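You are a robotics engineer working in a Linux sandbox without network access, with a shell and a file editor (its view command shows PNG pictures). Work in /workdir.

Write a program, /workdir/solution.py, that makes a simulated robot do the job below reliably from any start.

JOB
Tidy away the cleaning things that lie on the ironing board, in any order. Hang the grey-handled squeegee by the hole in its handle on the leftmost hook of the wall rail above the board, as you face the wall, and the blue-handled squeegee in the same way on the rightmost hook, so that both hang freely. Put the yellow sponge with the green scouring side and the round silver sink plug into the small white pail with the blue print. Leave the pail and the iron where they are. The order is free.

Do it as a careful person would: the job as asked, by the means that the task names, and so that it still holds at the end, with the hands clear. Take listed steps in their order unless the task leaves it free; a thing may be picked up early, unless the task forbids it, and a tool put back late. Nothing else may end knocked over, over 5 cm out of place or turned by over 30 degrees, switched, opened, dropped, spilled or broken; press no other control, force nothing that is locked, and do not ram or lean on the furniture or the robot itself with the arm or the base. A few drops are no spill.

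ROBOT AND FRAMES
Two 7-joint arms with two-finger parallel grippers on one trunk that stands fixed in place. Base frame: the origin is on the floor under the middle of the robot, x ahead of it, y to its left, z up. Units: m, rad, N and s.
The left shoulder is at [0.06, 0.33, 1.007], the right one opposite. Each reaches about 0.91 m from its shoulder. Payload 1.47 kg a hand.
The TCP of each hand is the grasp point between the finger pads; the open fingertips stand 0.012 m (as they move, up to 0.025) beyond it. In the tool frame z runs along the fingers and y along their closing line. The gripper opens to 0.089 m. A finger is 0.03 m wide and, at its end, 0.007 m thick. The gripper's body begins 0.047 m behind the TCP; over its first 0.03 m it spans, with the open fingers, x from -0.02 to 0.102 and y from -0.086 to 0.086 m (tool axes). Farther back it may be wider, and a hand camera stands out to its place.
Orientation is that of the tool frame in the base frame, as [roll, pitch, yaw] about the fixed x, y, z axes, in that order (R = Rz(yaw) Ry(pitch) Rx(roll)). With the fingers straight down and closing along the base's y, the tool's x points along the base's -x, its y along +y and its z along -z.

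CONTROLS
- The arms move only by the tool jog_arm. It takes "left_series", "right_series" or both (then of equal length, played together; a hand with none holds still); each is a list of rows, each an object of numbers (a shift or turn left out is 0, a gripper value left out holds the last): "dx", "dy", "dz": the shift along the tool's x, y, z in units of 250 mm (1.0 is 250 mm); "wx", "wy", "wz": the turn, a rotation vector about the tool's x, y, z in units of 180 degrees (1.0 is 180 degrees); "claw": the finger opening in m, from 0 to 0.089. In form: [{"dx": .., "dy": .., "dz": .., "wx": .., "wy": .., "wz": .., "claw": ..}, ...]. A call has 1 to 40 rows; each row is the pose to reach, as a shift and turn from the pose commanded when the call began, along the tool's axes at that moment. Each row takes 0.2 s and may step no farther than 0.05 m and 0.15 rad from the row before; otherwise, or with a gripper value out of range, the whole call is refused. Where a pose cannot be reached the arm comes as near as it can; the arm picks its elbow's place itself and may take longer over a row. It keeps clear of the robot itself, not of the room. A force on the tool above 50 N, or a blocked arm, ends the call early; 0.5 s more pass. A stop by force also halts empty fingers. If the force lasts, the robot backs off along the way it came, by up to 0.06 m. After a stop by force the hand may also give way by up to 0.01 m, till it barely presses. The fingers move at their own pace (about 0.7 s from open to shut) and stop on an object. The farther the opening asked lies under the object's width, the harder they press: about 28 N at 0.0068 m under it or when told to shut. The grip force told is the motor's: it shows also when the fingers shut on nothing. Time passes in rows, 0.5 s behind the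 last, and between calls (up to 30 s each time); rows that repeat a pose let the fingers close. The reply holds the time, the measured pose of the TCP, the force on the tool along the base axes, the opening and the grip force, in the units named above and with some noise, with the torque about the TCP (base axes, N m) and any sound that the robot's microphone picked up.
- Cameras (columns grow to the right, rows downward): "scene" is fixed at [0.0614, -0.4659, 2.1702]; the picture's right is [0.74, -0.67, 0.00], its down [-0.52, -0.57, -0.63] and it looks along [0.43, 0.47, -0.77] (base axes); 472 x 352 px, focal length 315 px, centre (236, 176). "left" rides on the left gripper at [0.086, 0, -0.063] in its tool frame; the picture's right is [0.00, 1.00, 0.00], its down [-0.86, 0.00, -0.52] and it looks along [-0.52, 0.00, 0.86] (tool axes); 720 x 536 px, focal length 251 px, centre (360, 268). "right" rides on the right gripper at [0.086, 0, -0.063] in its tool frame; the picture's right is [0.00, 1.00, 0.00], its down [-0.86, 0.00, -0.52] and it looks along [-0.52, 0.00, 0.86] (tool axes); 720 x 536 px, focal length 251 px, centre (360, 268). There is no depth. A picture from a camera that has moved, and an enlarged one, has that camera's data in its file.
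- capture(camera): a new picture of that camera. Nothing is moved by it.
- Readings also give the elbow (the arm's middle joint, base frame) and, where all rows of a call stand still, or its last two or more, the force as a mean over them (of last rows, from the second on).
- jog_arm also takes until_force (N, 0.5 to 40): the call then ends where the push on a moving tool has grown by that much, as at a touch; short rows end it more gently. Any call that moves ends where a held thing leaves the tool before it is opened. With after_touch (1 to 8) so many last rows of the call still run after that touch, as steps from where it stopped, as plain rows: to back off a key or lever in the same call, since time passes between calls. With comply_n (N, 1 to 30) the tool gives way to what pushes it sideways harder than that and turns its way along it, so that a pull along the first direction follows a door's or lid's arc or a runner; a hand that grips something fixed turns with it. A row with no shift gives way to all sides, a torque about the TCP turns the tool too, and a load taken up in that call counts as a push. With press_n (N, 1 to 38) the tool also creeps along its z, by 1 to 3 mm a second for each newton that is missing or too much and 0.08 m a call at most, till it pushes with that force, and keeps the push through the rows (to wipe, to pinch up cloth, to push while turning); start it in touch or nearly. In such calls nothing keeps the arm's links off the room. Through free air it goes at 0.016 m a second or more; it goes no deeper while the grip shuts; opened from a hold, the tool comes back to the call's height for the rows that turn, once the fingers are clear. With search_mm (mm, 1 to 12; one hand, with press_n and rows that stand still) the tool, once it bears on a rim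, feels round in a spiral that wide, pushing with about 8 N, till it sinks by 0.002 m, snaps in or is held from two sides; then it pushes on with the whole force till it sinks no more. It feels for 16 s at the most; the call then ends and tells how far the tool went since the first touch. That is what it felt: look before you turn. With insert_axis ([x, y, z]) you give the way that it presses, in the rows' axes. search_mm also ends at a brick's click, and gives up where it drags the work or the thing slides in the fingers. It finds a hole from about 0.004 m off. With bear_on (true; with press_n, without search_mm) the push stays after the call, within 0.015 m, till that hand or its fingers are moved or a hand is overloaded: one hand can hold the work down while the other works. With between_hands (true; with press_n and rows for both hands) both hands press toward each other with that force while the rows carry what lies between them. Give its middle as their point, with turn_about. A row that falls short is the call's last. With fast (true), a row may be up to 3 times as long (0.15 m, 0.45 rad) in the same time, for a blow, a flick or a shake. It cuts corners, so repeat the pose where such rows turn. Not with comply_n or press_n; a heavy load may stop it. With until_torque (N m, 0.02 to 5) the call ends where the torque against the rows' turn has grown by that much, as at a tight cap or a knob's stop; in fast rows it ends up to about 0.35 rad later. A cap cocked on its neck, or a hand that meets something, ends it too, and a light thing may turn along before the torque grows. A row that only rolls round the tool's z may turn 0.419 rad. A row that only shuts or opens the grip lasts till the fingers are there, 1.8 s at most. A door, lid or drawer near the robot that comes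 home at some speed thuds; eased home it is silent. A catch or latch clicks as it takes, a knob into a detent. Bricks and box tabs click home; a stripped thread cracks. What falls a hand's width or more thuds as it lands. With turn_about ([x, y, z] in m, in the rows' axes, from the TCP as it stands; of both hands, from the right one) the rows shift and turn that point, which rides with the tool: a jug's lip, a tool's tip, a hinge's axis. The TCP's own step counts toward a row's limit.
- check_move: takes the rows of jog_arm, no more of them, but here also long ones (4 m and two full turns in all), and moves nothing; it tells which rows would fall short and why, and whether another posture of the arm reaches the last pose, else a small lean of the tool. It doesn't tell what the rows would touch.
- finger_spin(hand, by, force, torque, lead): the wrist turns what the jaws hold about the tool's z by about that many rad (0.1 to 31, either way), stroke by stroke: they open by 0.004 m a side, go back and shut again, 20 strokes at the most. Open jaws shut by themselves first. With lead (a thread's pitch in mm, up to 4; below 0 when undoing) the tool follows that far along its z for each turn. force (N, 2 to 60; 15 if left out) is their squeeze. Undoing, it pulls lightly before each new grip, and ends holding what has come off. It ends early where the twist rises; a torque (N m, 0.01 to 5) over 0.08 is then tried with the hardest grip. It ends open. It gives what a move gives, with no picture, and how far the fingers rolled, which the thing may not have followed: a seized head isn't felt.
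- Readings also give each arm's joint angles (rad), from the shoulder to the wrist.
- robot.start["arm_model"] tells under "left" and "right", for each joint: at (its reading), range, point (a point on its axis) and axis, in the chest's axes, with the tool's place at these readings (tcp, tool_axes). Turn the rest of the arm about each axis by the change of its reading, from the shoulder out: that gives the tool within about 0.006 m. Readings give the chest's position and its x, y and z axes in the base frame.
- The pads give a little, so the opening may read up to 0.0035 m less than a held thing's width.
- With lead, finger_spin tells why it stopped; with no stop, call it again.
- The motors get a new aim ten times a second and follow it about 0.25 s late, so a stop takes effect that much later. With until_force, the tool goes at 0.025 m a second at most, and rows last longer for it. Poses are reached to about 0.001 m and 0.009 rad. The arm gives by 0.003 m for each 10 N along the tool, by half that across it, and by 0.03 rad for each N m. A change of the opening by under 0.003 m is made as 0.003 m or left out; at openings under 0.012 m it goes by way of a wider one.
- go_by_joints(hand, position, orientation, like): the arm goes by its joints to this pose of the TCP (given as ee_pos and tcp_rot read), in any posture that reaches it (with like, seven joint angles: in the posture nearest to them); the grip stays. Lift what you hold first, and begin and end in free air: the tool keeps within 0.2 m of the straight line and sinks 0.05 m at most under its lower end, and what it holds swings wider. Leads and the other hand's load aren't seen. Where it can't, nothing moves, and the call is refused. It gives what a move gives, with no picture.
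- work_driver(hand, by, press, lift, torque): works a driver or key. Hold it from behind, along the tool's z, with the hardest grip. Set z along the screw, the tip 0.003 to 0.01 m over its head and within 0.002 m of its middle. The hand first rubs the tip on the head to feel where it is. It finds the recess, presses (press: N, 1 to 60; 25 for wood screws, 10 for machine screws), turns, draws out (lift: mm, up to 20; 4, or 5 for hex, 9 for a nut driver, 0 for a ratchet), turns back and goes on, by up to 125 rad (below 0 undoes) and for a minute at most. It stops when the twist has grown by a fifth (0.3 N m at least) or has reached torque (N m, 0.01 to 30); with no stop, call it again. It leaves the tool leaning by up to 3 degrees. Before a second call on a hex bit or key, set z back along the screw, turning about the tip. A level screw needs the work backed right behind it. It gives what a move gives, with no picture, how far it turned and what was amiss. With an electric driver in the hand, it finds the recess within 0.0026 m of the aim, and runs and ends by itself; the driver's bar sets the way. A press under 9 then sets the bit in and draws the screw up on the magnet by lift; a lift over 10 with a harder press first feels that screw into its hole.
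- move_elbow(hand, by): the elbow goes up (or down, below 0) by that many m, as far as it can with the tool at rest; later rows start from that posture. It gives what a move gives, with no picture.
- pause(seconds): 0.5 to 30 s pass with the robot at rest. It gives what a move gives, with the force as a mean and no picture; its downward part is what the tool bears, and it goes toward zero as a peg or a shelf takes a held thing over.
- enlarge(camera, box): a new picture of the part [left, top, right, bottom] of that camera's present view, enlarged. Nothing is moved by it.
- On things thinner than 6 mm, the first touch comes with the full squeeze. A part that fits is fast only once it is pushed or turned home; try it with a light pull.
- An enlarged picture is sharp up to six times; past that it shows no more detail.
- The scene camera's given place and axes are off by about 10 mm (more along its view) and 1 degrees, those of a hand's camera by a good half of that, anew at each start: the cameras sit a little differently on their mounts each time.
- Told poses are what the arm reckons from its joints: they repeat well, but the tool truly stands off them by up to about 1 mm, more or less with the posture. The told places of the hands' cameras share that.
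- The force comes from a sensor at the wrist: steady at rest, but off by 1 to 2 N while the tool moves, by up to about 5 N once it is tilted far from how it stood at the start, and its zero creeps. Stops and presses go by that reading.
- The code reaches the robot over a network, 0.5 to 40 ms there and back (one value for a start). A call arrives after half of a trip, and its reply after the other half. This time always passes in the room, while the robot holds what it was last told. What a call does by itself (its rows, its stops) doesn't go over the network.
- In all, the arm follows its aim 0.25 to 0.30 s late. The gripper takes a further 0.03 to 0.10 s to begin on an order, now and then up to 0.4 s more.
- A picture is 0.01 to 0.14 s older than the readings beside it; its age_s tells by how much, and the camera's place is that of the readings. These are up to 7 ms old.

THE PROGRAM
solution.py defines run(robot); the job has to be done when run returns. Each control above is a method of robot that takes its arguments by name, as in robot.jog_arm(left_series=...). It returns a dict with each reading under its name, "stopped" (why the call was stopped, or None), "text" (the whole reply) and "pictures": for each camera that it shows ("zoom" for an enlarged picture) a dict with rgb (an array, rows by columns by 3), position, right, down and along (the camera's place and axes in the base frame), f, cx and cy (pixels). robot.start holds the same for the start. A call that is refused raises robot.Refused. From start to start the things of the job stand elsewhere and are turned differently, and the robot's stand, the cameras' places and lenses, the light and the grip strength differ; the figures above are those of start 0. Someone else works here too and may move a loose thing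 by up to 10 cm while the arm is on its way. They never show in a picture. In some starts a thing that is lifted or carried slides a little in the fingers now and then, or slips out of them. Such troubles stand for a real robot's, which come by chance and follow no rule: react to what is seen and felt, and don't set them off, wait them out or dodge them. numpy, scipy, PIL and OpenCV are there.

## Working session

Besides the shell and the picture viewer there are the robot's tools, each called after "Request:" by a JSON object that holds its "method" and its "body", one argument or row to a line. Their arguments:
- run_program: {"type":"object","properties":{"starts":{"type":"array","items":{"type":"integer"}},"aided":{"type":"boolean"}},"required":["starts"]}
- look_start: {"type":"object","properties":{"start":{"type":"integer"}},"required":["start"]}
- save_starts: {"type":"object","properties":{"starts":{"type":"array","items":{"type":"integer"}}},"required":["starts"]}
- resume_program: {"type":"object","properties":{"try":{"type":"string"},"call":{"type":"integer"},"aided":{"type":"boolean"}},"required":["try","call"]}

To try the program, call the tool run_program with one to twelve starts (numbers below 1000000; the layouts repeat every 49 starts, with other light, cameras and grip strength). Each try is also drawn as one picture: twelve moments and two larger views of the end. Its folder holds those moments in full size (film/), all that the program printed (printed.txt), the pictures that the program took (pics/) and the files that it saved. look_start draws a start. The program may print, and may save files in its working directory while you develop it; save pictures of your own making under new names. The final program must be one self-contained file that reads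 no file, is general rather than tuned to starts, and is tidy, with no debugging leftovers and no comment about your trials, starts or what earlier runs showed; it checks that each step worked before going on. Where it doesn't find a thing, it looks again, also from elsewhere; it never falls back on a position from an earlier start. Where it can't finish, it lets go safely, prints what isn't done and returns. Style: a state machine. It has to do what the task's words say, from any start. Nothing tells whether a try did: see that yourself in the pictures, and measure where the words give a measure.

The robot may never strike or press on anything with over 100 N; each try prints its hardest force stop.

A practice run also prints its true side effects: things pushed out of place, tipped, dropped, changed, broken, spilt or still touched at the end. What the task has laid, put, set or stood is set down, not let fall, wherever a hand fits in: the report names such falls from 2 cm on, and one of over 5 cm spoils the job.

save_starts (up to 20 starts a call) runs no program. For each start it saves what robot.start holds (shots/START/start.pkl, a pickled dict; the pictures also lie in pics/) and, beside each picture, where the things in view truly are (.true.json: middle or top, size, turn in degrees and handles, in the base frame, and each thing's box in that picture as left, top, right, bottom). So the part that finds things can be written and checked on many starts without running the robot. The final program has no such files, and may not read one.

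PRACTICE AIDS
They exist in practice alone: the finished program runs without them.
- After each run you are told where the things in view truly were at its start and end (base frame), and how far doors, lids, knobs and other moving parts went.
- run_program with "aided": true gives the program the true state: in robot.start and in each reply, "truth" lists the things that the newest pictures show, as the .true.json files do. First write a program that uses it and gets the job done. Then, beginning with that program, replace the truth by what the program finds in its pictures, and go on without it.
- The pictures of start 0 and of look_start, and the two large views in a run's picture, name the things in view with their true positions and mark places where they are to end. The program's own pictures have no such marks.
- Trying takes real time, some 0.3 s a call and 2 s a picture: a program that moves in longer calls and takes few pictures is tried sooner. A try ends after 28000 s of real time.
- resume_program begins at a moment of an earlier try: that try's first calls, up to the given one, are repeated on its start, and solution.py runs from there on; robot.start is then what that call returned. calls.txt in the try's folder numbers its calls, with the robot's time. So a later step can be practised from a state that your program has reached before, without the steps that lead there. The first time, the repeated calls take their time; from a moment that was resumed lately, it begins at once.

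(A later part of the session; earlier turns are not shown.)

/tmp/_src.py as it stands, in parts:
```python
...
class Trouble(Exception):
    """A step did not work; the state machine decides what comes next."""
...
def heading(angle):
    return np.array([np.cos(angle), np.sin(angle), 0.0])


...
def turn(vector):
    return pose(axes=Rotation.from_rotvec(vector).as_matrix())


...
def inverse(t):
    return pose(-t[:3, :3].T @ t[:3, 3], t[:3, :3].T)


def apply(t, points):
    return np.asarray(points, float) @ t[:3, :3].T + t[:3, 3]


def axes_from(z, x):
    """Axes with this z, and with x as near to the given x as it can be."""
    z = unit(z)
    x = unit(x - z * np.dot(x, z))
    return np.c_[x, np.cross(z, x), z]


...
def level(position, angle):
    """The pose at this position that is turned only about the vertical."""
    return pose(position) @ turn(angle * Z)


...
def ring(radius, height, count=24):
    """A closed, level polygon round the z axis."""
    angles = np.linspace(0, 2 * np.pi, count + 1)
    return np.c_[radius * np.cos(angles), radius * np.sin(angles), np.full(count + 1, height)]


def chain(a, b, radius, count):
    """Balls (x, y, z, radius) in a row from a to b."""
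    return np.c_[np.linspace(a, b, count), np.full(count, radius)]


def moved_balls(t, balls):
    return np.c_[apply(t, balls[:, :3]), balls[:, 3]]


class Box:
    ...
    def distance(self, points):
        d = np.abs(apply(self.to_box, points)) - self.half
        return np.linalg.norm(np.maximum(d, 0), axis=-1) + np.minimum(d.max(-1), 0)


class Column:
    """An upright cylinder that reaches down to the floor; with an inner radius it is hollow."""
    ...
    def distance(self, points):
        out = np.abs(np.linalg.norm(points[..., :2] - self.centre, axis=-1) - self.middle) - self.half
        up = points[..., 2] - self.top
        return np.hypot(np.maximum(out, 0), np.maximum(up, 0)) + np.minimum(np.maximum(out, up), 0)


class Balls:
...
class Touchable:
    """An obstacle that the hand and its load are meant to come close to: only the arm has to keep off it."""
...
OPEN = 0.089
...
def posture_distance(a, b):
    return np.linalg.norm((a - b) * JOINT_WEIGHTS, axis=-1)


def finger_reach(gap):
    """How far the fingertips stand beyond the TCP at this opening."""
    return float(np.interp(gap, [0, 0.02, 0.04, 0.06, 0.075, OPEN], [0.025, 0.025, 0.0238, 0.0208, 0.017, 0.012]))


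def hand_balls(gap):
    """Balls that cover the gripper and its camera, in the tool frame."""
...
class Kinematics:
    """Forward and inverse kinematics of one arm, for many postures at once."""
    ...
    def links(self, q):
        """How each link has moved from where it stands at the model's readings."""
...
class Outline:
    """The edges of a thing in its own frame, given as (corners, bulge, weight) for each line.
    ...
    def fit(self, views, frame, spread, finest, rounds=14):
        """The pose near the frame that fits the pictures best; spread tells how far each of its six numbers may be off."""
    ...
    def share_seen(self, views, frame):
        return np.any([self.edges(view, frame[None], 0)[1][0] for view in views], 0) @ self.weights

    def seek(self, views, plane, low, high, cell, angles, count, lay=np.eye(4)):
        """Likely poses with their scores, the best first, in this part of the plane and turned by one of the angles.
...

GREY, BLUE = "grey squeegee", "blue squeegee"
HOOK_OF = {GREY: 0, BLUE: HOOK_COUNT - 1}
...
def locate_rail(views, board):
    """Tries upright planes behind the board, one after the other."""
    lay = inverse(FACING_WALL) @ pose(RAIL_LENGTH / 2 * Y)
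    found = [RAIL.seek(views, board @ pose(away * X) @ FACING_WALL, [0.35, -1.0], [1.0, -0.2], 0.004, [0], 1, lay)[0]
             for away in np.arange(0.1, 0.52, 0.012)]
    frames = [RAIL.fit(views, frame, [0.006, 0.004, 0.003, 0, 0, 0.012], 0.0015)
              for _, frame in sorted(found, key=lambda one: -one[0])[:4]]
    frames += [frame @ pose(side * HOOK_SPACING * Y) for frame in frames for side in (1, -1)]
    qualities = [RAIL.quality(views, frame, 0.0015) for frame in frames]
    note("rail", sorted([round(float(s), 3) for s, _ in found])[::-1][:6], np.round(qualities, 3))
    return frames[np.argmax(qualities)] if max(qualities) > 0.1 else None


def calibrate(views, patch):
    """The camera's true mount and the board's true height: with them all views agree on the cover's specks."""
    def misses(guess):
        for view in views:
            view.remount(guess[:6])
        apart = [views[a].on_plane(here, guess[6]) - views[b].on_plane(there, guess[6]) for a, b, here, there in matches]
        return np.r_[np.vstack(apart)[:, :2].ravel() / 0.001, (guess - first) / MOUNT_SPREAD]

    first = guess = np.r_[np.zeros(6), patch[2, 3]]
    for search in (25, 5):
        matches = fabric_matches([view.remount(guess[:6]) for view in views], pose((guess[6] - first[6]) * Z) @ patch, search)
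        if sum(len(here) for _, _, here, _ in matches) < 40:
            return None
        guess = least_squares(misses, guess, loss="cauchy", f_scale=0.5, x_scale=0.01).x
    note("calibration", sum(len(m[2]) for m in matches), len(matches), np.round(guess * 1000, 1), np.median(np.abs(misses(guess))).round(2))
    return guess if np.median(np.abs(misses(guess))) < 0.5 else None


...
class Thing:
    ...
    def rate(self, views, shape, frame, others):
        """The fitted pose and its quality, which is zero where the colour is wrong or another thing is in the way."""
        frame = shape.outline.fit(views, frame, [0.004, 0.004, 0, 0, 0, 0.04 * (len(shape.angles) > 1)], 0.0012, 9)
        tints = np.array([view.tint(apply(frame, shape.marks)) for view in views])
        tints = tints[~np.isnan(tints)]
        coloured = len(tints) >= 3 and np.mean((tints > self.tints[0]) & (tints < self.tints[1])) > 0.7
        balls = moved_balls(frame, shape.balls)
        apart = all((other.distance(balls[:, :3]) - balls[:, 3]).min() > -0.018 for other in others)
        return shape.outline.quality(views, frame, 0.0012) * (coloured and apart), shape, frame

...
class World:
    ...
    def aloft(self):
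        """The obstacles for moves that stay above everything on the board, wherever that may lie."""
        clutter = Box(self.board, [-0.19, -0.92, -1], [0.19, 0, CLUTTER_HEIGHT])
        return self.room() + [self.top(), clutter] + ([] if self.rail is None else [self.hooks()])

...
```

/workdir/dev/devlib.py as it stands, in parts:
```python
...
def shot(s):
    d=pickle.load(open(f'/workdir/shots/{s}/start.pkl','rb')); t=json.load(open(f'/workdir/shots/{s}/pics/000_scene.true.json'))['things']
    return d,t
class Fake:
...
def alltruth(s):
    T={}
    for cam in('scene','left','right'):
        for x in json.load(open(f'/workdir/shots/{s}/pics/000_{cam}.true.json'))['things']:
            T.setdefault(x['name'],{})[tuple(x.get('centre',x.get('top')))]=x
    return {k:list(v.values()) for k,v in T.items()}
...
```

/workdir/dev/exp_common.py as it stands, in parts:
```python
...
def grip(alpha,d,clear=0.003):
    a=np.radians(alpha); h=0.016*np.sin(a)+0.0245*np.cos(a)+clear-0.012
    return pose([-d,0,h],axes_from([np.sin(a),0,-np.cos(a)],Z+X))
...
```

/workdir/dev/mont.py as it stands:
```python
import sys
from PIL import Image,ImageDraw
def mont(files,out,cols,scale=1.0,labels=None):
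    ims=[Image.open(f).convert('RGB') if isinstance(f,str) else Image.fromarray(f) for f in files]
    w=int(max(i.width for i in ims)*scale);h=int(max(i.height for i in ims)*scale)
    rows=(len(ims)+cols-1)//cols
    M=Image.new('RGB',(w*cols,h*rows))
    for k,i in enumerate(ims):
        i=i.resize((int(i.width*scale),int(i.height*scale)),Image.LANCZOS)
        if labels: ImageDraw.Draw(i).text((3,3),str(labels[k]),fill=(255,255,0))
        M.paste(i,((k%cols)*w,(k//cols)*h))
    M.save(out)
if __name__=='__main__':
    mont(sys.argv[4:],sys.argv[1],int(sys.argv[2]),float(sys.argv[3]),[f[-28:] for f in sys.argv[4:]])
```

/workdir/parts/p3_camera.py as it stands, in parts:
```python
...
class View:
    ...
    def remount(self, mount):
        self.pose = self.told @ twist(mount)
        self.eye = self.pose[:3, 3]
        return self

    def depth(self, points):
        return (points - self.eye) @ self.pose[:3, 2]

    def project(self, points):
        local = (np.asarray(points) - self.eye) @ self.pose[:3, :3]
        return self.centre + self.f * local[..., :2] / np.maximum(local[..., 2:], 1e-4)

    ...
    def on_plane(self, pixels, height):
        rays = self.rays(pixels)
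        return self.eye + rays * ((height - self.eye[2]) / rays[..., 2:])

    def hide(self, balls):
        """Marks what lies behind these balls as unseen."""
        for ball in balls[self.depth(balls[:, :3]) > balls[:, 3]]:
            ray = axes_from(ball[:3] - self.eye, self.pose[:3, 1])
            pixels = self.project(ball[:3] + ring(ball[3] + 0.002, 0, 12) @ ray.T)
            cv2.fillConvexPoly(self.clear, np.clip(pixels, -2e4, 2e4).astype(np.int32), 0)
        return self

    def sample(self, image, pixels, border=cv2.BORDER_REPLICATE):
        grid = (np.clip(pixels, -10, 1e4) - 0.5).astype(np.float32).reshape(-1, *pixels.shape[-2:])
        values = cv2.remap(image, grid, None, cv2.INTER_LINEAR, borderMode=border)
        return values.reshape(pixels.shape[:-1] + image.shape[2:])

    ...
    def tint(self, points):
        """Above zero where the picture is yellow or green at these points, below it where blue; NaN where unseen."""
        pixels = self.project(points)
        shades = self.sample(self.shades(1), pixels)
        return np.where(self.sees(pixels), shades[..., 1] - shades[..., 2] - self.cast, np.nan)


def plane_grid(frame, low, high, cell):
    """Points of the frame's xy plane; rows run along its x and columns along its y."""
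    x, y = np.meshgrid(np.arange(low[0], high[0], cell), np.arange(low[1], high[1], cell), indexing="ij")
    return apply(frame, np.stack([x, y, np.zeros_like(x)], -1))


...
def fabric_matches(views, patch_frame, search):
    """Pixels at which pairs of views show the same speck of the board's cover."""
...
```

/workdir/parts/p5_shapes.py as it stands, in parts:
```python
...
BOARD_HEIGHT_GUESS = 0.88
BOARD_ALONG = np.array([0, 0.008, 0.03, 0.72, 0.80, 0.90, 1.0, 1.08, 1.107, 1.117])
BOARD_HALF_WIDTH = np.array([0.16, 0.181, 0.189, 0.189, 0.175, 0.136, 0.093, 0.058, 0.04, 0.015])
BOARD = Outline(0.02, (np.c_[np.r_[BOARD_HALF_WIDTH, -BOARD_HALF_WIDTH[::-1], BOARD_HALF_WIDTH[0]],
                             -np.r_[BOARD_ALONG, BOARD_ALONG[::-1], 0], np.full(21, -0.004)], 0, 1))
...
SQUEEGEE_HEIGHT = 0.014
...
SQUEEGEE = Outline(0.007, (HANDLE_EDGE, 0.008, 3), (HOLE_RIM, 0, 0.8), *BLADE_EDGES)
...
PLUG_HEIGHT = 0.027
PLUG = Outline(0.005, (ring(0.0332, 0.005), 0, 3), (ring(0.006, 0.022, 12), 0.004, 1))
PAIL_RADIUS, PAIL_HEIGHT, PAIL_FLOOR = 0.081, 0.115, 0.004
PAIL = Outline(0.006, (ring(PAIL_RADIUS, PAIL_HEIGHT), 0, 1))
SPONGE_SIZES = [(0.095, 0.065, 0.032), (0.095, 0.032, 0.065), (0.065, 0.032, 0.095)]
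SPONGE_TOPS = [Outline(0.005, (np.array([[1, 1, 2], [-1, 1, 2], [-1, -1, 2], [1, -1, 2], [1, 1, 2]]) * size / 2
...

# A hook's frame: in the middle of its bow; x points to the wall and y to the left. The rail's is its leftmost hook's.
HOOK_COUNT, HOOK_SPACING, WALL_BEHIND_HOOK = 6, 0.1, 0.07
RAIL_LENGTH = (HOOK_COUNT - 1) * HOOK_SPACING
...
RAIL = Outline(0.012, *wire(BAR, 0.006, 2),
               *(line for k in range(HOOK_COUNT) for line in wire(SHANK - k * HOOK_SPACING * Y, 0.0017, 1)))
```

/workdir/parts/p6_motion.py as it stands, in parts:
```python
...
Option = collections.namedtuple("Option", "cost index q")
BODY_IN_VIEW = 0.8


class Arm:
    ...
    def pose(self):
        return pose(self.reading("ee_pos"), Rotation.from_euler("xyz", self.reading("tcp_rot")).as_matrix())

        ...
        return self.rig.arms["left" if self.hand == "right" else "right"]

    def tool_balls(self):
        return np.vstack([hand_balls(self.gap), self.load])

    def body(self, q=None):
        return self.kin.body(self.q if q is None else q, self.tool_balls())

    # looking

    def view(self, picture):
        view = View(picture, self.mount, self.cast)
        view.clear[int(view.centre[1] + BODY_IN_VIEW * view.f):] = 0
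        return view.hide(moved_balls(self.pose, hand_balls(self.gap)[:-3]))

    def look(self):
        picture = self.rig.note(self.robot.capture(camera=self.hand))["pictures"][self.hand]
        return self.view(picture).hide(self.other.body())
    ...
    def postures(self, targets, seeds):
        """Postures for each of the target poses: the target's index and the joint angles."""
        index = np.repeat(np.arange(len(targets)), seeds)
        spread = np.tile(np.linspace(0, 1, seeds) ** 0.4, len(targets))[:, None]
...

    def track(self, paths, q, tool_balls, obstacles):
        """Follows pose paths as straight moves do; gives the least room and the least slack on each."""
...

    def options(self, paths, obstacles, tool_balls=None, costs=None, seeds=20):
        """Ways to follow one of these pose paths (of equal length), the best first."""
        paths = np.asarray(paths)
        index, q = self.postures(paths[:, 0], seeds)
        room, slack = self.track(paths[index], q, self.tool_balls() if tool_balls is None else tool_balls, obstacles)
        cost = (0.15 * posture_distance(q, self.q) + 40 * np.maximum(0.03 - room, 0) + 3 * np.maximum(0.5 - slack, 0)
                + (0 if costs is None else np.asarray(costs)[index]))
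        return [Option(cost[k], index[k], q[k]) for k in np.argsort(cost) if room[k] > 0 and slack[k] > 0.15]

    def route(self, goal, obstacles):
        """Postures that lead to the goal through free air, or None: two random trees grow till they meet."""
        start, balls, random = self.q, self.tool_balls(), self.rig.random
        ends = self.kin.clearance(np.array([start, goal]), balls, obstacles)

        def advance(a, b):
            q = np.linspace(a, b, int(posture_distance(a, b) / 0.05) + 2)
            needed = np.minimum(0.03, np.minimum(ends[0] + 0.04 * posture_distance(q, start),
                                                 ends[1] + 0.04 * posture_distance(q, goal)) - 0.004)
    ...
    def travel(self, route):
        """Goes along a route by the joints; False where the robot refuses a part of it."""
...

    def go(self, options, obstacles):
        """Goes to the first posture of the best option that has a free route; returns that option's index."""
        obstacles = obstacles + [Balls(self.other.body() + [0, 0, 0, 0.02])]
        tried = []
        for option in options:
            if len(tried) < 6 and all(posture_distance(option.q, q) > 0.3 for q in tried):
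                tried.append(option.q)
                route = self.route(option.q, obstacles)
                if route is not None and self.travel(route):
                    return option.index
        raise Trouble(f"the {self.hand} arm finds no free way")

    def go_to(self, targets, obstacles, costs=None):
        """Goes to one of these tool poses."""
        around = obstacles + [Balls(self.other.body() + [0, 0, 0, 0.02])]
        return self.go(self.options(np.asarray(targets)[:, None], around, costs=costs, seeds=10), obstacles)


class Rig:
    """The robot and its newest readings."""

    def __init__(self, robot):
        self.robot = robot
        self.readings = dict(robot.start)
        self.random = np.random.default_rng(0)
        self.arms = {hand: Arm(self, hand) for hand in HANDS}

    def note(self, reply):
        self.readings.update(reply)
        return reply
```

```bash
cd /workdir && python - <<'E'
p='parts/p3_camera.py'; s=open(p).read()
old=s[s.index("    def hide(self"):s.index("    def sample(self")]
new='''    def hide_hull(self, points):
        """Marks what these points enclose in the picture as unseen."""
        pixels = np.clip(self.project(points), -2e4, 2e4).astype(np.int32)
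        cv2.fillConvexPoly(self.clear, cv2.convexHull(pixels), 0)

    def hide(self, balls):
        for ball in balls[self.depth(balls[:, :3]) > balls[:, 3]]:
            self.hide_hull(ball[:3] + ring(ball[3] + 0.002, 0, 12) @ axes_from(ball[:3] - self.eye, self.pose[:3, 1]).T)
        return self

'''
s=s.replace(old,new); open(p,'w').write(s)

p='parts/p5_shapes.py'; s=open(p).read()
old=s[s.index("SPONGE_SIZES ="):s.index("# A hook's frame")]
s=s.replace(old,"SPONGE_SIZE = np.array([0.095, 0.065, 0.032])\n\n")
s+='''

# A grip: the tool's pose in the thing's frame, and the openings before it, at the thing's sides and when squeezing.
Grip = collections.namedtuple("Grip", "pose opening width squeeze cost")
DOWN = pose(axes=np.diag([1.0, -1, -1]))
FINGER_HALF_WIDTH, PAD_BEHIND_TIP = 0.015, 0.008


def leaning(lean):
    """Fingers down, then leant so that they point toward x and the camera's side comes up."""
    return turn(-np.radians(lean) * Y) @ DOWN


def make_grip(along, floor, lean, spin, width, squeeze, cost):
    """The pads close at this place along x, and the fingertips' lowest corners stay at the floor's height."""
    up = floor + FINGER_HALF_WIDTH * abs(np.sin(np.radians(lean))) + PAD_BEHIND_TIP * np.cos(np.radians(lean))
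    tool = level([along, 0, up], np.radians(spin)) @ leaning(lean) @ pose((PAD_BEHIND_TIP - finger_reach(width)) * Z)
    return Grip(tool, min(width + 0.024, OPEN), width, squeeze, cost)


# A way in which a thing may lie: `lay` is its pose on the board, `marks` are points that show its colour.
Shape = collections.namedtuple("Shape", "outline lay angles marks balls grips")

HANDLE_WIDTH, HANDLE_FLOOR = 0.029, 0.003 - SQUEEGEE_HEIGHT
HANGING_GRIPS = [make_grip(along, HANDLE_FLOOR, lean, 0, HANDLE_WIDTH, 0, cost)
                 for along, lean, cost in ((-0.065, 48, 0.1), (-0.07, 54, 0), (-0.076, 60, 0.1), (-0.085, 66, 0.4))]
SQUEEGEE_SHAPE = Shape(
    SQUEEGEE, pose(SQUEEGEE_HEIGHT * Z), np.radians(np.arange(0, 360, 4)), np.linspace([-0.02, 0, 0.009], [-0.1, 0, 0.007], 9),
    np.vstack([chain([0, 0, 0], [-0.12, 0, -0.002], 0.015, 8), chain([-0.149, -0.11, -0.006], [-0.149, 0.11, -0.006], 0.02, 10)]),
    [make_grip(-0.088, HANDLE_FLOOR, lean, spin, HANDLE_WIDTH, 0, abs(lean) / 100)
     for lean in (-35, -18, 0, 18, 35, 52) for spin in (0, 180)])
PAIL_SHAPE = Shape(PAIL, np.eye(4), [0], ring(0.07, PAIL_HEIGHT, 8), np.array([[0, 0, 0, PAIL_RADIUS - 0.01]]), [])
PLUG_SHAPE = Shape(PLUG, np.eye(4), [0], ring(0.02, 0.01, 8), np.c_[ring(0.021, 0.013, 8), np.full(9, 0.013)],
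                   [make_grip(0, 0.013, lean, spin, 0.02, 0, cost)
                    for lean, cost in ((18, 0), (30, 0.5)) for spin in range(0, 360, 30)])


def sponge_shape(size):
    corners = np.array([[1, 1, 2], [-1, 1, 2], [-1, -1, 2], [1, -1, 2], [1, 1, 2]]) * size / 2
    spots = [np.linspace(0.016 - side / 2, side / 2 - 0.016, int(side / 0.02)) for side in size]
    balls = np.array([[x, y, z + size[2] / 2, 0.017] for x, y, z in itertools.product(*spots)])
    grips = [make_grip(-back * size[0] * np.cos(np.radians(spin)), size[2] - 0.02, lean, spin, size[1], size[1] - 0.015,
                       abs(lean) / 80 + back)
             for lean, back in ((0, 0), (12, 0), (-12, 0), (25, 0), (25, 0.25), (40, 0.25), (55, 0.25)) for spin in (0, 180)]
    return Shape(Outline(0.005, (corners - 0.002 * Z, 0, 1)), np.eye(4), np.radians(np.arange(0, 180, 5)),
                 corners * [0.7, 0.6, 1], balls, grips)


SPONGE_SHAPES = [sponge_shape(SPONGE_SIZE[order]) for order in ([0, 1, 2], [0, 2, 1], [1, 2, 0])]
'''
open(p,'w').write(s)
E
cat > parts/p7_world.py <<'E'


# ---------------------------------------------------------------- the room and the things in it

BOARD_AREA = [-0.22, -1.12], [0.22, 0.02]
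FACING_WALL = pose(axes=np.c_[Z, Y, -X])
MOUNT_SPREAD = np.array([0.01, 0.01, 0.01, 0.02, 0.02, 0.02, 0.03])
BLUE_TINT, NO_TINT, SPONGE_TINT = (-9, -0.2), (-0.2, 0.13), (0.13, 9)


def locate_board(views):
    angles = np.radians(np.arange(-70, 71, 2))
    (score, frame), = BOARD.seek(views, pose(BOARD_HEIGHT_GUESS * Z), [0, -0.4], [1.1, 0.9], 0.012, angles, 1)
    return BOARD.fit(views, frame, [0.015, 0.015, 0.01, 0, 0, 0.02], 0.004) if score > 0.25 else None


def locate_rail(views, board):
    """Tries upright planes behind the board, one after the other."""
    lay = inverse(FACING_WALL) @ pose(RAIL_LENGTH / 2 * Y)
    found = [RAIL.seek(views, board @ pose(away * X) @ FACING_WALL, [0.35, -1.0], [1.0, -0.2], 0.004, [0], 1, lay)[0]
             for away in np.arange(0.1, 0.52, 0.012)]
    frames = [RAIL.fit(views, frame, [0.006, 0.004, 0.003, 0, 0, 0.012], 0.0015)
              for _, frame in sorted(found, key=lambda one: -one[0])[:6]]
    frames += [frame @ pose(side * HOOK_SPACING * Y) for frame in frames for side in (1, -1)]
    qualities = [RAIL.quality(views, frame, 0.0015) for frame in frames]
    note("rail", np.round(qualities, 2))
    return frames[np.argmax(qualities)] if max(qualities) > 0.13 else None


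def calibrate(views, patch):
    """The camera's true mount and the board's true height: with them all views agree on the cover's specks."""
    def misses(guess):
        for view in views:
            view.remount(guess[:6])
        apart = [views[a].on_plane(here, guess[6]) - views[b].on_plane(there, guess[6]) for a, b, here, there in matches]
        return np.r_[np.vstack(apart)[:, :2].ravel() / 0.001, (guess - first) / MOUNT_SPREAD]

    first = guess = np.r_[np.zeros(6), patch[2, 3]]
    for search in (25, 5):
        patch = pose((guess[6] - patch[2, 3]) * Z) @ patch
        matches = fabric_matches([view.remount(guess[:6]) for view in views], patch, search)
        if sum(len(here) for _, _, here, _ in matches) < 40:
            return None
        guess = least_squares(misses, guess, loss="cauchy", f_scale=0.5, x_scale=0.01).x
    note("calibration", sum(len(m[2]) for m in matches), len(matches), np.round(guess * 1000, 1), np.median(np.abs(misses(guess))).round(2))
    return guess if np.median(np.abs(misses(guess))) < 0.5 else None


class Thing:
    """A loose thing: the shapes that it may lie in, the range of its tint, and the hook that it belongs on, if any."""

    def __init__(self, name, shapes, tints, least_quality, hook=None):
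        self.name, self.shapes, self.tints, self.least_quality, self.hook = name, shapes, tints, least_quality, hook
        self.shape, self.frame = shapes[0], None
        self.lying, self.done = True, False
        self.tries = 0

    def balls(self):
        return moved_balls(self.frame, self.shape.balls)

    def coloured(self, views, points):
        """The share of these points that have the thing's tint."""
        tints = np.array([view.tint(points) for view in views])
        return ((tints > self.tints[0]) & (tints < self.tints[1])).sum() / max((~np.isnan(tints)).sum(), 3)

    def rate(self, views, shape, frame, others):
        """The fitted pose and its quality, which is zero where the colour is wrong or another thing is in the way."""
        frame = shape.outline.fit(views, frame, [0.004, 0.004, 0, 0, 0, 0.04 * (len(shape.angles) > 1)], 0.0012, 9)
        balls = moved_balls(frame, shape.balls)
        possible = (self.coloured(views, apply(frame, shape.marks)) > 0.7
                    and all((other.distance(balls[:, :3]) - balls[:, 3]).min() > -0.018 for other in others))
        return possible * shape.outline.quality(views, frame, 0.0012), shape, frame

    def search(self, views, plane, area, others):
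        return [self.rate(views, shape, frame, others) for shape in self.shapes
                for _, frame in shape.outline.seek(views, plane, *area, 0.004, shape.angles, 8, shape.lay)]

    def find(self, views, board, others):
        """Looks where the thing was and, if that place is in view and empty, all over the board."""
        rated = [] if self.frame is None else [self.rate(views, self.shape, self.frame, others)]
        if not rated or (rated[0][0] < 1.4 * self.least_quality and self.shape.outline.share_seen(views, self.frame) > 0.7):
            rated += self.search(views, board, BOARD_AREA, others)
        quality, shape, frame = max(rated, key=lambda one: one[0])
        TR.found(self, quality, frame, len(rated))
        if quality > self.least_quality:
            self.shape, self.frame = shape, frame
        return quality > self.least_quality


class World:
    def __init__(self, board):
        self.board, self.rail = board, None
        self.pail = Thing("pail", [PAIL_SHAPE], (-9, 9), 0.18)
        self.plug = Thing("sink plug", [PLUG_SHAPE], NO_TINT, 0.17)
        self.sponge = Thing("sponge", SPONGE_SHAPES, SPONGE_TINT, 0.24)
        self.things = [self.plug, self.sponge, Thing("grey squeegee", [SQUEEGEE_SHAPE], NO_TINT, 0.17, hook=0),
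                       Thing("blue squeegee", [SQUEEGEE_SHAPE], BLUE_TINT, 0.17, hook=HOOK_COUNT - 1)]

    def update(self, views):
        """Finds the things in these pictures, the large ones first; returns those that were seen."""
        seen = [self.pail] if self.pail.find(views, self.board, []) else []
        for view in views if seen else []:
            view.hide_hull(apply(self.pail.frame, np.vstack([PAIL.points, PAIL_SHAPE.marks * [1, 1, 0]])))
        for thing in self.things[::-1]:
            if thing.lying and thing.find(views, self.board, [Balls(other.balls()) for other in seen]):
                seen.append(thing)
        return seen

    def in_pail(self, thing, view):
        """Whether a picture from above the pail shows this thing in it."""
        if thing is self.sponge:
            share = thing.coloured([view], plane_grid(self.pail.frame @ pose(0.04 * Z), [-0.05] * 2, [0.05] * 2, 0.005))
            note("sponge share", share)
            return share > 0.2
        height = PAIL_FLOOR + self.sponge.done * SPONGE_SIZE[2]
        rated = thing.search([view], self.pail.frame @ pose(height * Z), ([-0.042] * 2, [0.042] * 2), [])
        note("plug in pail", np.round([r[0] for r in rated], 2))
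        return max(quality for quality, _, _ in rated) > thing.least_quality

    def hook(self, thing):
        return self.rail @ pose(-thing.hook * HOOK_SPACING * Y)

    def room(self):
        """What stands fast or hangs. The arms also keep out of the space beyond the rail's ends, for shelves and walls."""
        iron = Box(self.board, [-0.16, -0.01, -1], [0.18, 0.2, 0.15])
        behind = Box(np.eye(4), [-2, -2, 0], [-0.35, 2, 3])
        if self.rail is None:
            return [iron, behind] + [Box(self.board, low, high) for low, high in (
                ([0.2, -3, -1], [2, 3, 2]), ([0.11, -3, 0.62], [2, 3, 2]), ([-0.12, -0.18, 0.3], [2, 3, 2]),
                ([-3, -3, -1], [3, -1.25, 2]))]
        hanging = [Box(self.hook(thing), [-0.035, -0.135, -0.18], [1, 0.135, 0])
                   for thing in self.things if thing.done and thing.hook is not None]
        return [iron, behind] + hanging + [Box(self.rail, low, high) for low, high in (
            ([WALL_BEHIND_HOOK, -3, -2], [2, 3, 2]), ([-0.018, -RAIL_LENGTH - 0.06, -0.005], [1, 0.06, 0.08]),
            ([-0.25, 0.33, -0.24], [2, 3, 2]), ([-0.12, 0.36, -0.38], [2, 3, 2]),
            ([-3, -3, -2], [3, -RAIL_LENGTH - 0.55, 2]))]

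    def top(self):
        return Box(self.board, [-3, -3, -1], [3, 3, 0])

    def aloft(self):
        """The obstacles for moves that stay above everything on the board, wherever that may lie."""
        return self.room() + [self.top(), Box(self.board, [-0.19, -0.92, -1], [0.19, 0, PAIL_HEIGHT + 0.005])]

    def loose(self, but):
        """The things on the board as obstacles; the pail's handle stands out from it."""
        return [Column(thing.frame[:3, 3], PAIL_RADIUS + 0.01, thing.frame[2, 3] + PAIL_HEIGHT) if thing is self.pail
                else Balls(thing.balls())
                for thing in [self.pail] + self.things if thing.lying and thing.frame is not None and thing is not but]

    def down_to(self, thing):
        """The obstacles for a move down to this thing."""
        return self.room() + [Touchable(self.top())] + self.loose(thing)

    def free_places(self, thing):
        """Poses in which the thing lies wholly on the board and well clear of the others."""
        spots = itertools.product(np.arange(-0.16, 0.17, 0.04), np.arange(-0.95, 0, 0.05), np.radians(np.arange(0, 360, 15)))
        places = np.array([level([x, y, 0], angle) for x, y, angle in spots]) @ thing.shape.lay
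        points = thing.shape.balls[:, :3] @ places[:, :3, :3].transpose(0, 2, 1) + places[:, None, :3, 3]
        inside = np.minimum(np.interp(-points[..., 1], BOARD_ALONG, BOARD_HALF_WIDTH) - np.abs(points[..., 0]), -points[..., 1])
        room = np.min([other.distance(apply(self.board, points)) - thing.shape.balls[:, 3]
                       for other in self.room() + self.loose(thing)], 0)
        return self.board @ places[(inside.min(1) > 0.015) & (room.min(1) > 0.02)]
E
cat > parts/p8_plans.py <<'E'


# ---------------------------------------------------------------- planning

Plan = collections.namedtuple("Plan", "cost thing arm grip options place")
HOVER = 0.15

# The way of a hole on to its hook, in the hook's frame: x and z of the hole (mm) and the squeegee's tilt (degrees).
# Over the hook's tip the hole has to be nearly upright, so the first tilts count from a small entry tilt.
ENTRY_ROWS = [(-45, 32, 7), (-18.7, 32, 5), (-18.5, 26, 4), (-17.7, 22, 2), (-16.9, 17.5, 1), (-15.8, 14, 0), (-15, 10.9, 0)]
SWING_ROWS = [(-14.6, 9.8, 24), (-13.8, 8.2, 32), (-12.9, 6.3, 40), (-11.8, 3.8, 50), (-10, 2, 60), (-8.5, 1.2, 66),
              (-6.5, 0.3, 74), (-4.5, -0.5, 82)]
SIGHT_SIDES = (0.07, -0.07, 0)
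BACK_OFF = 0.08

# A style of hanging: the entry tilt, the spin about the hole that eases the reach, and the tilt when letting go.
Style = collections.namedtuple("Style", "entry spin last cost")
STYLES = [Style(entry, spin, last, (entry - 8) / 25 + abs(spin) / 70 + (82 - last) / 40)
          for entry in (8, 14, 20) for spin in (0, 18, -18, 36, -36) for last in (82, 66)]


def at_hook(hook, place, tilt, spin):
    fade = np.clip((65 - tilt) / 40, 0, 1)
    return hook @ pose(place) @ turn(-np.radians(tilt) * Y) @ turn(np.radians(spin * fade) * Z)


def sighting_poses(hook, style):
    """Poses of the squeegee from which the hand's camera sees the hook."""
    return [at_hook(hook, [-0.065, side, -0.02], 30, style.spin) for side in SIGHT_SIDES]


def threading_poses(hook, style):
    last = next(row for row in SWING_ROWS if row[2] == style.last)
    rows = [(x, z, style.entry + tilt) for x, z, tilt in ENTRY_ROWS] + [min(row, last) for row in SWING_ROWS]
    return [at_hook(hook, np.array([x, 0, z]) / 1000, tilt, style.spin) for x, z, tilt in rows]


def hanging_path(hook, style, grip_pose):
    """The tool's whole path at the hook, with fewer poses than the robot takes."""
    poses = threading_poses(hook, style)[::2]
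    return np.array(sighting_poses(hook, style) + poses + [pose(-BACK_OFF * hook[:3, 0]) @ poses[-1]]) @ grip_pose


def descent(target):
    return [pose(height * Z) @ target for height in np.linspace(HOVER, 0, 5)]


def pail_poses(world, thing, grip):
    """Tool poses that bring the thing deep into the pail with the hand clear of its wall, and their costs."""
    load = moved_balls(inverse(grip.pose), thing.shape.balls)
    balls = np.vstack([load, hand_balls(grip.width + RELEASE)])
    support = PAIL_FLOOR + world.plug.done * PLUG_HEIGHT + world.sponge.done * SPONGE_SIZE[2]
    falls, shifts = np.arange(0.05, -0.001, -0.002), np.arange(-0.03, 0.031, 0.003)
    found = []
    for lean in range(-12, 43, 6):
        x, y, z, radius = moved_balls(leaning(lean), balls).T
        lowest = support - (z - radius)[:len(load)].min()
        below_rim = PAIL_HEIGHT - (z + lowest + np.r_[np.arange(0.12, 0.05, -0.01), falls][:, None, None])
        wall = PAIL_RADIUS - 0.002 - PAIL_TAPER * np.maximum(below_rim, 0)
        room = (np.hypot(np.maximum(wall - np.hypot(x + shifts[:, None], y), 0), np.minimum(below_rim, 0)) - radius).min(-1)
        room = np.minimum.accumulate(room)[-len(falls):]
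        tilt = np.arccos(np.clip((leaning(lean) @ inverse(grip.pose))[2, 2], -1, 1))
        cost = np.where(room > 0.003, 50 * falls[:, None] + 80 * np.maximum(0.01 - room, 0) + tilt, np.inf)
        i, j = np.unravel_index(cost.argmin(), cost.shape)
        found.append((cost[i, j], pose([shifts[j], 0, lowest + falls[i]]) @ leaning(lean)))
    found = [one for one in sorted(found, key=lambda one: one[0])[:3] if np.isfinite(one[0])]
    return [(cost, world.pail.frame @ turn(angle * Z) @ tool)
            for cost, tool in found for angle in np.radians(np.arange(0, 360, 30))]


RELEASE = 0.009


def goal_ways(world, thing, grip):
    """Paths on which a hand with this grip brings the thing where it belongs, and their costs."""
    if thing.hook is None:
        return [(cost, descent(tool)) for cost, tool in pail_poses(world, thing, grip)]
    return [(style.cost, hanging_path(world.hook(thing), style, grip.pose)) for style in STYLES]


def goal_obstacles(world, thing):
    return world.down_to(world.pail) if thing.hook is None else world.aloft()


def best_of_each(options, keys):
    """The least cost for each key that has an option."""
    return {keys[option.index]: option.cost for option in options[::-1]}


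def useful_grips(world, arm, thing):
    """The grips with which this arm gets the thing to its goal; their costs include that way's."""
    grips = thing.shape.grips if thing.hook is None else HANGING_GRIPS
    ways = [(k, cost, path) for k, grip in enumerate(grips) for cost, path in goal_ways(world, thing, grip)]
    if not ways:
        return []
    keys, costs, paths = zip(*ways)
    options = arm.options(paths, goal_obstacles(world, thing), hand_balls(grips[0].width), costs, SEEDS_FOR_MANY)
    return [grips[k]._replace(cost=grips[k].cost + cost) for k, cost in best_of_each(options, keys).items()]


SEEDS_FOR_MANY = 8


def pick_options(world, arm, thing, frames, grips, seeds):
    """Options to go down to the thing in one of these poses; an option's index counts the grips within the poses."""
    if not len(frames) or not grips:
        return []
    paths = [descent(frame @ grip.pose) for frame in frames for grip in grips]
    costs = [grip.cost for _ in frames for grip in grips]
    return arm.options(paths, world.down_to(thing), hand_balls(grips[0].opening), costs, seeds)


def plan_direct(world, thing, useful):
    """A plan to take the thing from where it lies to its goal, or None."""
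    plans = []
    for arm, grips in useful.items():
        options = pick_options(world, arm, thing, [thing.frame], grips, 30)
        if options:
            best = options[0]
            plans.append(Plan(best.cost, thing, arm, grips[best.index], [o for o in options if o.index == best.index], None))
    return min(plans, key=lambda plan: plan.cost, default=None)


def plan_shift(world, thing, useful, random):
    """A plan to lay the thing elsewhere on the board, so that it can be taken to its goal from there, or None."""
    places = world.free_places(thing)
    places = places[random.permutation(len(places))[:400]]
    worth = np.full(len(places), np.inf)
    for arm, grips in useful.items():
        for option in pick_options(world, arm, thing, places, grips, 4):
            worth[option.index // len(grips)] = min(worth[option.index // len(grips)], option.cost)
    order = [k for k in np.argsort(worth)[:40] if np.isfinite(worth[k])]
    plans = []
    for arm in useful:
        options = pick_options(world, arm, thing, [thing.frame], thing.shape.grips, 30)
        picks = best_of_each(options, range(len(thing.shape.grips)))
        keys = list(picks)
        grips = [thing.shape.grips[k]._replace(cost=picks[k]) for k in keys]
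        for put in pick_options(world, arm, thing, places[order], grips, SEEDS_FOR_MANY):
            place, k = order[put.index // len(keys)], keys[put.index % len(keys)]
            plans.append(Plan(put.cost + 2 * worth[place], thing, arm, thing.shape.grips[k],
                              [o for o in options if o.index == k], places[place]))
    return min(plans, key=lambda plan: plan.cost, default=None)
E
python - <<'E'
p='/workdir/parts/p5_shapes.py'; s=open(p).read()
s=s.replace("PAIL_RADIUS, PAIL_HEIGHT, PAIL_FLOOR = 0.081, 0.115, 0.004","PAIL_RADIUS, PAIL_HEIGHT, PAIL_FLOOR, PAIL_TAPER = 0.081, 0.115, 0.004, 0.087")
open(p,'w').write(s)
p='/workdir/parts/p6_motion.py'; s=open(p).read()
old=s[s.index("    def options(self"):s.index("    def route(self")]
new='''    def options(self, paths, obstacles, tool_balls, costs, seeds):
        """Ways to follow one of these pose paths (of equal length), the best first."""
        paths = np.asarray(paths)
        wrists = paths[..., :3, 3] - WRIST_BEHIND_TCP * paths[..., :3, 2]
        near = np.flatnonzero(np.linalg.norm(wrists - self.kin.shoulder, axis=-1).max(1) < WRIST_REACH)
        if not len(near):
            return []
        index, q = self.postures(paths[near, 0], seeds)
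        index = near[index]
        room, slack = self.track(paths[index], q, tool_balls, obstacles)
        cost = (0.15 * posture_distance(q, self.q) + 40 * np.maximum(0.03 - room, 0) + 3 * np.maximum(0.5 - slack, 0)
                + np.asarray(costs)[index])
        return [Option(cost[k], index[k], q[k]) for k in np.argsort(cost) if room[k] > 0 and slack[k] > 0.15]

'''
s=s.replace(old,new)
s=s.replace("BODY_IN_VIEW = 0.8","BODY_IN_VIEW = 0.8\nWRIST_BEHIND_TCP, WRIST_REACH = 0.247, 0.725")
old=s[s.index("    def go(self"):s.index("class Rig:")]
new='''    def go(self, options, obstacles):
        """Goes to the first posture of the best option that has a free route; returns that option's index."""
        tried = []
        for option in options:
            if len(tried) < 6 and all(posture_distance(option.q, q) > 0.3 for q in tried):
                tried.append(option.q)
                route = self.route(option.q, obstacles + self.other.obstacle())
                if route is not None and self.travel(route):
                    return option.index
        raise Trouble(f"the {self.hand} arm finds no free way")

    def go_along(self, ways, obstacles, on_the_way, seeds=16):
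        """Goes to the beginning of the best of these ways (cost, pose path) and returns its index."""
        costs, paths = zip(*ways)
        return self.go(self.options(paths, obstacles + self.other.obstacle(), hand_balls(self.gap), costs, seeds), on_the_way)


'''
s=s.replace(old,new)
s=s.replace("""    # looking
""","""    def obstacle(self):
        return [Balls(self.body() + [0, 0, 0, 0.02])]

    # looking
""")
s=s.replace("""    def body(self, q=None):
        return self.kin.body(self.q if q is None else q, self.tool_balls())""","""    def body(self):
        return self.kin.body(self.q, self.tool_balls())""")
open(p,'w').write(s)
E
cat >> dev/devlib.py <<'E'
class TR:
    def found(*a): pass
    def save(*a): pass
def true_world(s,board=None):
    T=alltruth(s); b=pickle.load(open('/workdir/dev/boards.pkl','rb'))[s].copy(); b[2,3]=0.879; w=World(b)
    L=T.get('left laundry hook rail hook'); R=T.get('right laundry hook rail hook')
    yaw=np.radians((L or R)[0]['yaw']+90); l=np.array(L[0]['top']) if L else np.array(R[0]['top'])+0.5*heading(yaw+np.pi/2)
    w.rail=level(l,yaw)
    for th,n in((w.pail,'yogurt pail'),(w.plug,'plug'),(w.sponge,'sponge')): x=T[n][0]; th.frame=level([*x['centre'][:2],.879],np.radians(x['yaw']))
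    sq=sorted(T['squeegee'],key=lambda x:-apply(inverse(b),x['centre'])[1])
    for th,x in zip(w.things[2:],sq): th.frame=level([*x['centre'][:2],.893],np.radians(x['yaw']-90))@pose([0.078,0,0])
    return w
E
cat > dev/t_plan.py <<'E'
from devlib import *
for s in eval(sys.argv[1]):
    d,t=shot(s); rig=Rig(Fake(d,t)); w=true_world(s); out=f'{s:2d}'; t0=time.time(); shifts=0
    while shifts<4:
        todo=[th for th in w.things if not th.done]; plan=None; U={}
        if not todo: break
        for th in todo:
            if th is w.sponge and not w.plug.done: continue
            U[th]={a:useful_grips(w,a,th) for a in rig.arms.values()}; plan=plan_direct(w,th,U[th])
            if plan: break
        if not plan:
            for th in U:
                plan=plan_shift(w,th,U[th],rig.random)
                if plan: break
        if not plan: out+=' STUCK '+str([(th.name,[len(g) for g in U[th].values()]) for th in U]); break
        lean=np.degrees(np.arctan2(plan.grip.pose[2,0],abs(plan.grip.pose[2,2])))
        out+=' | %s%s %s %.0f c%.1f'%('SHIFT ' if plan.place is not None else '',plan.thing.name[:4],plan.arm.hand[0],lean,plan.cost)
        if plan.place is None: plan.thing.done=True; plan.thing.lying=False
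        else: plan.thing.frame=plan.place; shifts+=1
    print(out,'%.0fs'%(time.time()-t0),flush=True)
E
cd /workdir; export OMP_NUM_THREADS=1 OPENBLAS_NUM_THREADS=1; (timeout 560 python dev/t_plan.py "range(0,49,2)" > /tmp/a.txt 2>&1 & timeout 560 python dev/t_plan.py "range(1,49,2)" > /tmp/b.txt 2>&1; wait); sort -n /tmp/a.txt /tmp/b.txt
```

```text
 0 | sink l 18 c0.7 | spon r 0 c0.9 | grey l 48 c3.0 | SHIFT blue r 0 c2.5 | blue r 54 c1.0 17s
 1 | sink r 18 c0.6 | spon l 0 c0.8 | grey l 48 c3.4 | blue r 48 c1.7 14s
 2 | sink r 18 c0.6 | spon l 25 c1.4 | grey l 48 c2.8 | blue r 54 c0.9 12s
 3 | sink r 18 c0.6 | spon l 0 c0.8 | blue r 48 c2.0 | SHIFT grey l 18 c4.3 | grey l 60 c1.5 19s
 4 | sink r 18 c0.5 | spon r 12 c1.3 | grey l 54 c3.1 | SHIFT blue r 0 c2.6 | blue r 54 c1.2 20s
 5 | sink r 18 c0.7 | spon r 0 c0.6 | blue r 54 c1.1 | SHIFT grey l 0 c3.8 | grey l 54 c1.9 24s
 6 | sink l 18 c0.5 | spon r 0 c0.8 | grey l 48 c2.9 | blue r 48 c1.4 12s
 7 | sink r 18 c0.6 | spon r 0 c0.8 | grey l 60 c3.1 | SHIFT blue r 0 c2.5 | blue r 54 c1.1 20s
 8 | sink r 18 c1.0 | spon l -12 c1.0 | grey l 48 c2.3 | blue r 54 c1.2 13s
 9 | sink r 18 c0.6 | spon l 0 c0.8 | blue r 54 c1.1 | SHIFT grey l 35 c5.4 | grey r 66 c2.0 16s
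10 | sink r 18 c1.2 | spon r -12 c0.8 | grey l 48 c1.6 | blue r 54 c0.8 13s
11 | sink l 18 c0.8 | spon r -12 c0.7 | SHIFT grey l -18 c4.0 | grey l 54 c2.2 | SHIFT blue r 0 c2.5 | blue r 54 c1.0 18s
12 | sink l 18 c0.6 | spon l 0 c0.6 | blue r 54 c1.4 | SHIFT grey l -18 c3.1 | grey l 54 c1.2 17s
13 | sink l 18 c0.7 | spon l 12 c0.8 | SHIFT grey l 18 c4.3 | grey l 60 c1.8 | SHIFT blue r 0 c2.6 | blue r 54 c1.1 12s
14 | sink r 18 c0.6 | spon r 25 c1.9 | grey l 54 c2.4 | blue r 60 c1.4 8s
15 | sink r 18 c0.9 | spon r 0 c0.7 | blue r 48 c2.2 | SHIFT grey l 0 c2.5 | grey l 48 c1.2 22s
16 | sink l 18 c0.6 | spon r 0 c1.0 | grey l 54 c1.7 | blue r 54 c1.2 9s
17 | sink r 18 c0.6 | spon l 0 c0.8 | blue r 48 c2.1 | SHIFT grey l 18 c4.0 | grey l 60 c1.6 16s
18 | sink r 18 c0.9 | spon r 0 c0.8 | SHIFT grey r 35 c5.8 | grey r 60 c1.8 | SHIFT blue r 0 c2.3 | blue r 54 c1.0 12s
19 | sink r 18 c0.8 | spon r 0 c1.2 | SHIFT grey l 0 c7.9 STUCK [('grey squeegee', [0, 0]), ('blue squeegee', [0, 0])] 5s
20 | sink r 18 c0.6 | spon r 0 c0.8 | blue r 54 c1.1 | SHIFT grey l 0 c3.5 | grey l 54 c1.6 11s
21 | sink r 18 c0.6 | spon l 0 c0.8 | grey l 54 c2.7 | blue r 60 c1.3 7s
22 | sink r 18 c0.6 | spon l 0 c0.7 | blue r 60 c1.9 | SHIFT grey l 0 c5.4 | grey l 60 c2.5 12s
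23 | sink r 18 c0.6 | spon l -12 c0.9 | SHIFT grey l 18 c6.4 | grey l 66 c2.6 | SHIFT blue r 0 c3.5 | blue r 60 c1.1 15s
24 | sink l 18 c0.7 | spon l -12 c0.9 | blue r 48 c1.3 | SHIFT grey l 0 c2.6 | grey l 54 c1.1 15s
25 | sink r 18 c0.5 | spon l 25 c1.4 | SHIFT grey l 0 c2.9 | grey l 54 c1.3 | SHIFT blue r 0 c2.4 | blue r 54 c0.8 27s
26 | sink l 18 c0.6 | spon r 40 c1.9 | grey l 60 c2.9 | blue r 60 c2.2 10s
27 | sink r 18 c0.6 | spon r 0 c0.8 | blue r 54 c2.0 | SHIFT grey l 0 c3.2 | grey l 54 c1.5 22s
28 | sink l 18 c0.5 | spon r 0 c0.9 | blue r 48 c1.8 | SHIFT grey l 0 c3.2 | grey l 54 c1.1 18s
29 | sink l 18 c0.6 | spon r -12 c1.0 | blue r 54 c0.8 | SHIFT grey l -35 c3.9 | grey l 60 c1.4 18s
30 | sink r 18 c0.7 | spon r 0 c0.7 | blue r 60 c2.3 STUCK [('grey squeegee', [0, 0])] 12s
31 | sink l 18 c0.6 | spon l 12 c0.7 | SHIFT grey l 18 c3.7 | grey l 54 c1.4 | SHIFT blue r 0 c2.2 | blue r 54 c0.9 17s
32 | sink l 18 c0.5 | spon r 0 c0.8 | blue r 60 c1.5 | SHIFT grey l 18 c3.6 | grey l 60 c1.6 19s
33 | sink r 18 c0.6 | spon l 12 c0.9 | SHIFT grey r 18 c5.2 | grey r 66 c2.2 | SHIFT blue r -18 c2.0 | blue r 54 c0.9 20s
34 | sink r 18 c0.5 | spon r 0 c0.7 | blue r 66 c2.1 STUCK [('grey squeegee', [0, 0])] 16s
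35 | sink r 18 c0.5 | spon l 40 c2.8 | grey l 54 c1.7 | SHIFT blue r 0 c1.9 | blue r 54 c0.8 19s
36 | sink r 18 c0.5 | spon l 0 c0.8 | blue r 54 c1.4 | SHIFT grey r 18 c4.1 | grey l 54 c1.4 15s
37 | sink r 18 c0.5 | spon l -12 c0.8 | grey l 48 c2.3 | blue r 48 c1.6 10s
38 | sink r 18 c0.6 | spon r 0 c1.0 | blue r 48 c1.5 | SHIFT grey l -18 c3.6 | grey l 54 c1.3 17s
39 | sink l 18 c0.7 | spon l 25 c1.4 | SHIFT grey l 0 c2.5 | grey l 54 c1.2 | SHIFT blue r 18 c2.1 | blue r 54 c0.7 19s
40 | sink l 18 c0.6 | spon l 0 c0.7 | grey l 60 c2.4 | blue r 48 c2.2 9s
41 | sink r 18 c0.6 | spon r 40 c2.1 | blue r 54 c1.2 | SHIFT grey l 35 c5.0 | grey r 60 c1.7 14s
42 | sink r 18 c1.0 | spon r 0 c0.8 | blue r 54 c1.0 | SHIFT grey l 0 c3.0 | grey l 54 c1.4 16s
43 | sink r 30 c1.2 | spon r 0 c0.7 | grey l 48 c2.5 | blue r 48 c2.1 12s
44 | sink r 18 c0.7 | spon l 12 c0.7 | blue r 48 c2.8 | SHIFT grey l -18 c3.8 | grey l 54 c1.5 14s
45 | sink l 18 c0.6 | spon l 0 c1.2 | grey l 48 c3.1 | blue r 48 c2.4 10s
46 | sink r 18 c0.6 | spon r 12 c1.0 | grey l 66 c4.9 | SHIFT blue r 0 c3.5 | blue r 60 c2.2 14s
47 | sink r 18 c0.6 | spon r 0 c0.8 | grey l 48 c3.2 | blue r 48 c1.6 8s
48 | sink r 18 c0.5 | spon l 0 c0.7 | SHIFT grey l -18 c3.3 | grey l 54 c1.5 | SHIFT blue r 0 c2.1 | blue r 54 c0.8 22s
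```

```bash
cd /workdir && cat > dev/t7.py <<'E'
from devlib import *
def need(T,sh):
    P=T[:3,3]-0.2466*T[:3,2]-sh; h=P@T[:3,2]; rho=np.linalg.norm(P-h*T[:3,2]); return np.hypot(rho-0.076,h)
for s in(19,30,34,9,22,23,33,46):
    d,t=shot(s); w=true_world(s)
    for th in w.things[2:]:
        for lean,x in((66,-.085),(67,-.092),(70,-.088)):
            g=make_grip(x,HANDLE_FLOOR,lean,0,.029,0,0); best=None
            for sy in(.33,-.33):
                for sp in range(-54,55,9):
                    n=np.array([need(p@g.pose,np.array([.06,sy,1.007])) for p in threading_poses(w.hook(th),Style(20,sp,82,0))])
                    if best is None or n.max()<best[0].max(): best=(n,sy,sp)
            if best[0].max()>0.632: print(s,th.name[:4],lean,x,'tcp',g.pose[:3,3].round(3),best[1:],(best[0][:9]*1000).round().astype(int))
k=Kinematics(d,'left')
for q4 in(.3,.4,.5,.55,.6,.7,.8):
    q=np.zeros((1,7)); q[0,3]=q4; L=k.links(q)[0]; print(q4,np.linalg.norm(apply(L[5],k.points[5])-k.shoulder).round(4),end='; ')
E
python dev/t7.py
```

```text
19 grey 66 -0.085 tcp [-0.1    0.     0.013] (0.33, -9) [610 634 632 637 637 639 637 623 602]
19 blue 66 -0.085 tcp [-0.1    0.     0.013] (-0.33, 9) [610 634 632 637 637 639 637 623 602]
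0.3 0.6481; 0.4 0.6489; 0.5 0.6481; 0.55 0.6471; 0.6 0.6457; 0.7 0.6416; 0.8 0.636; 
```

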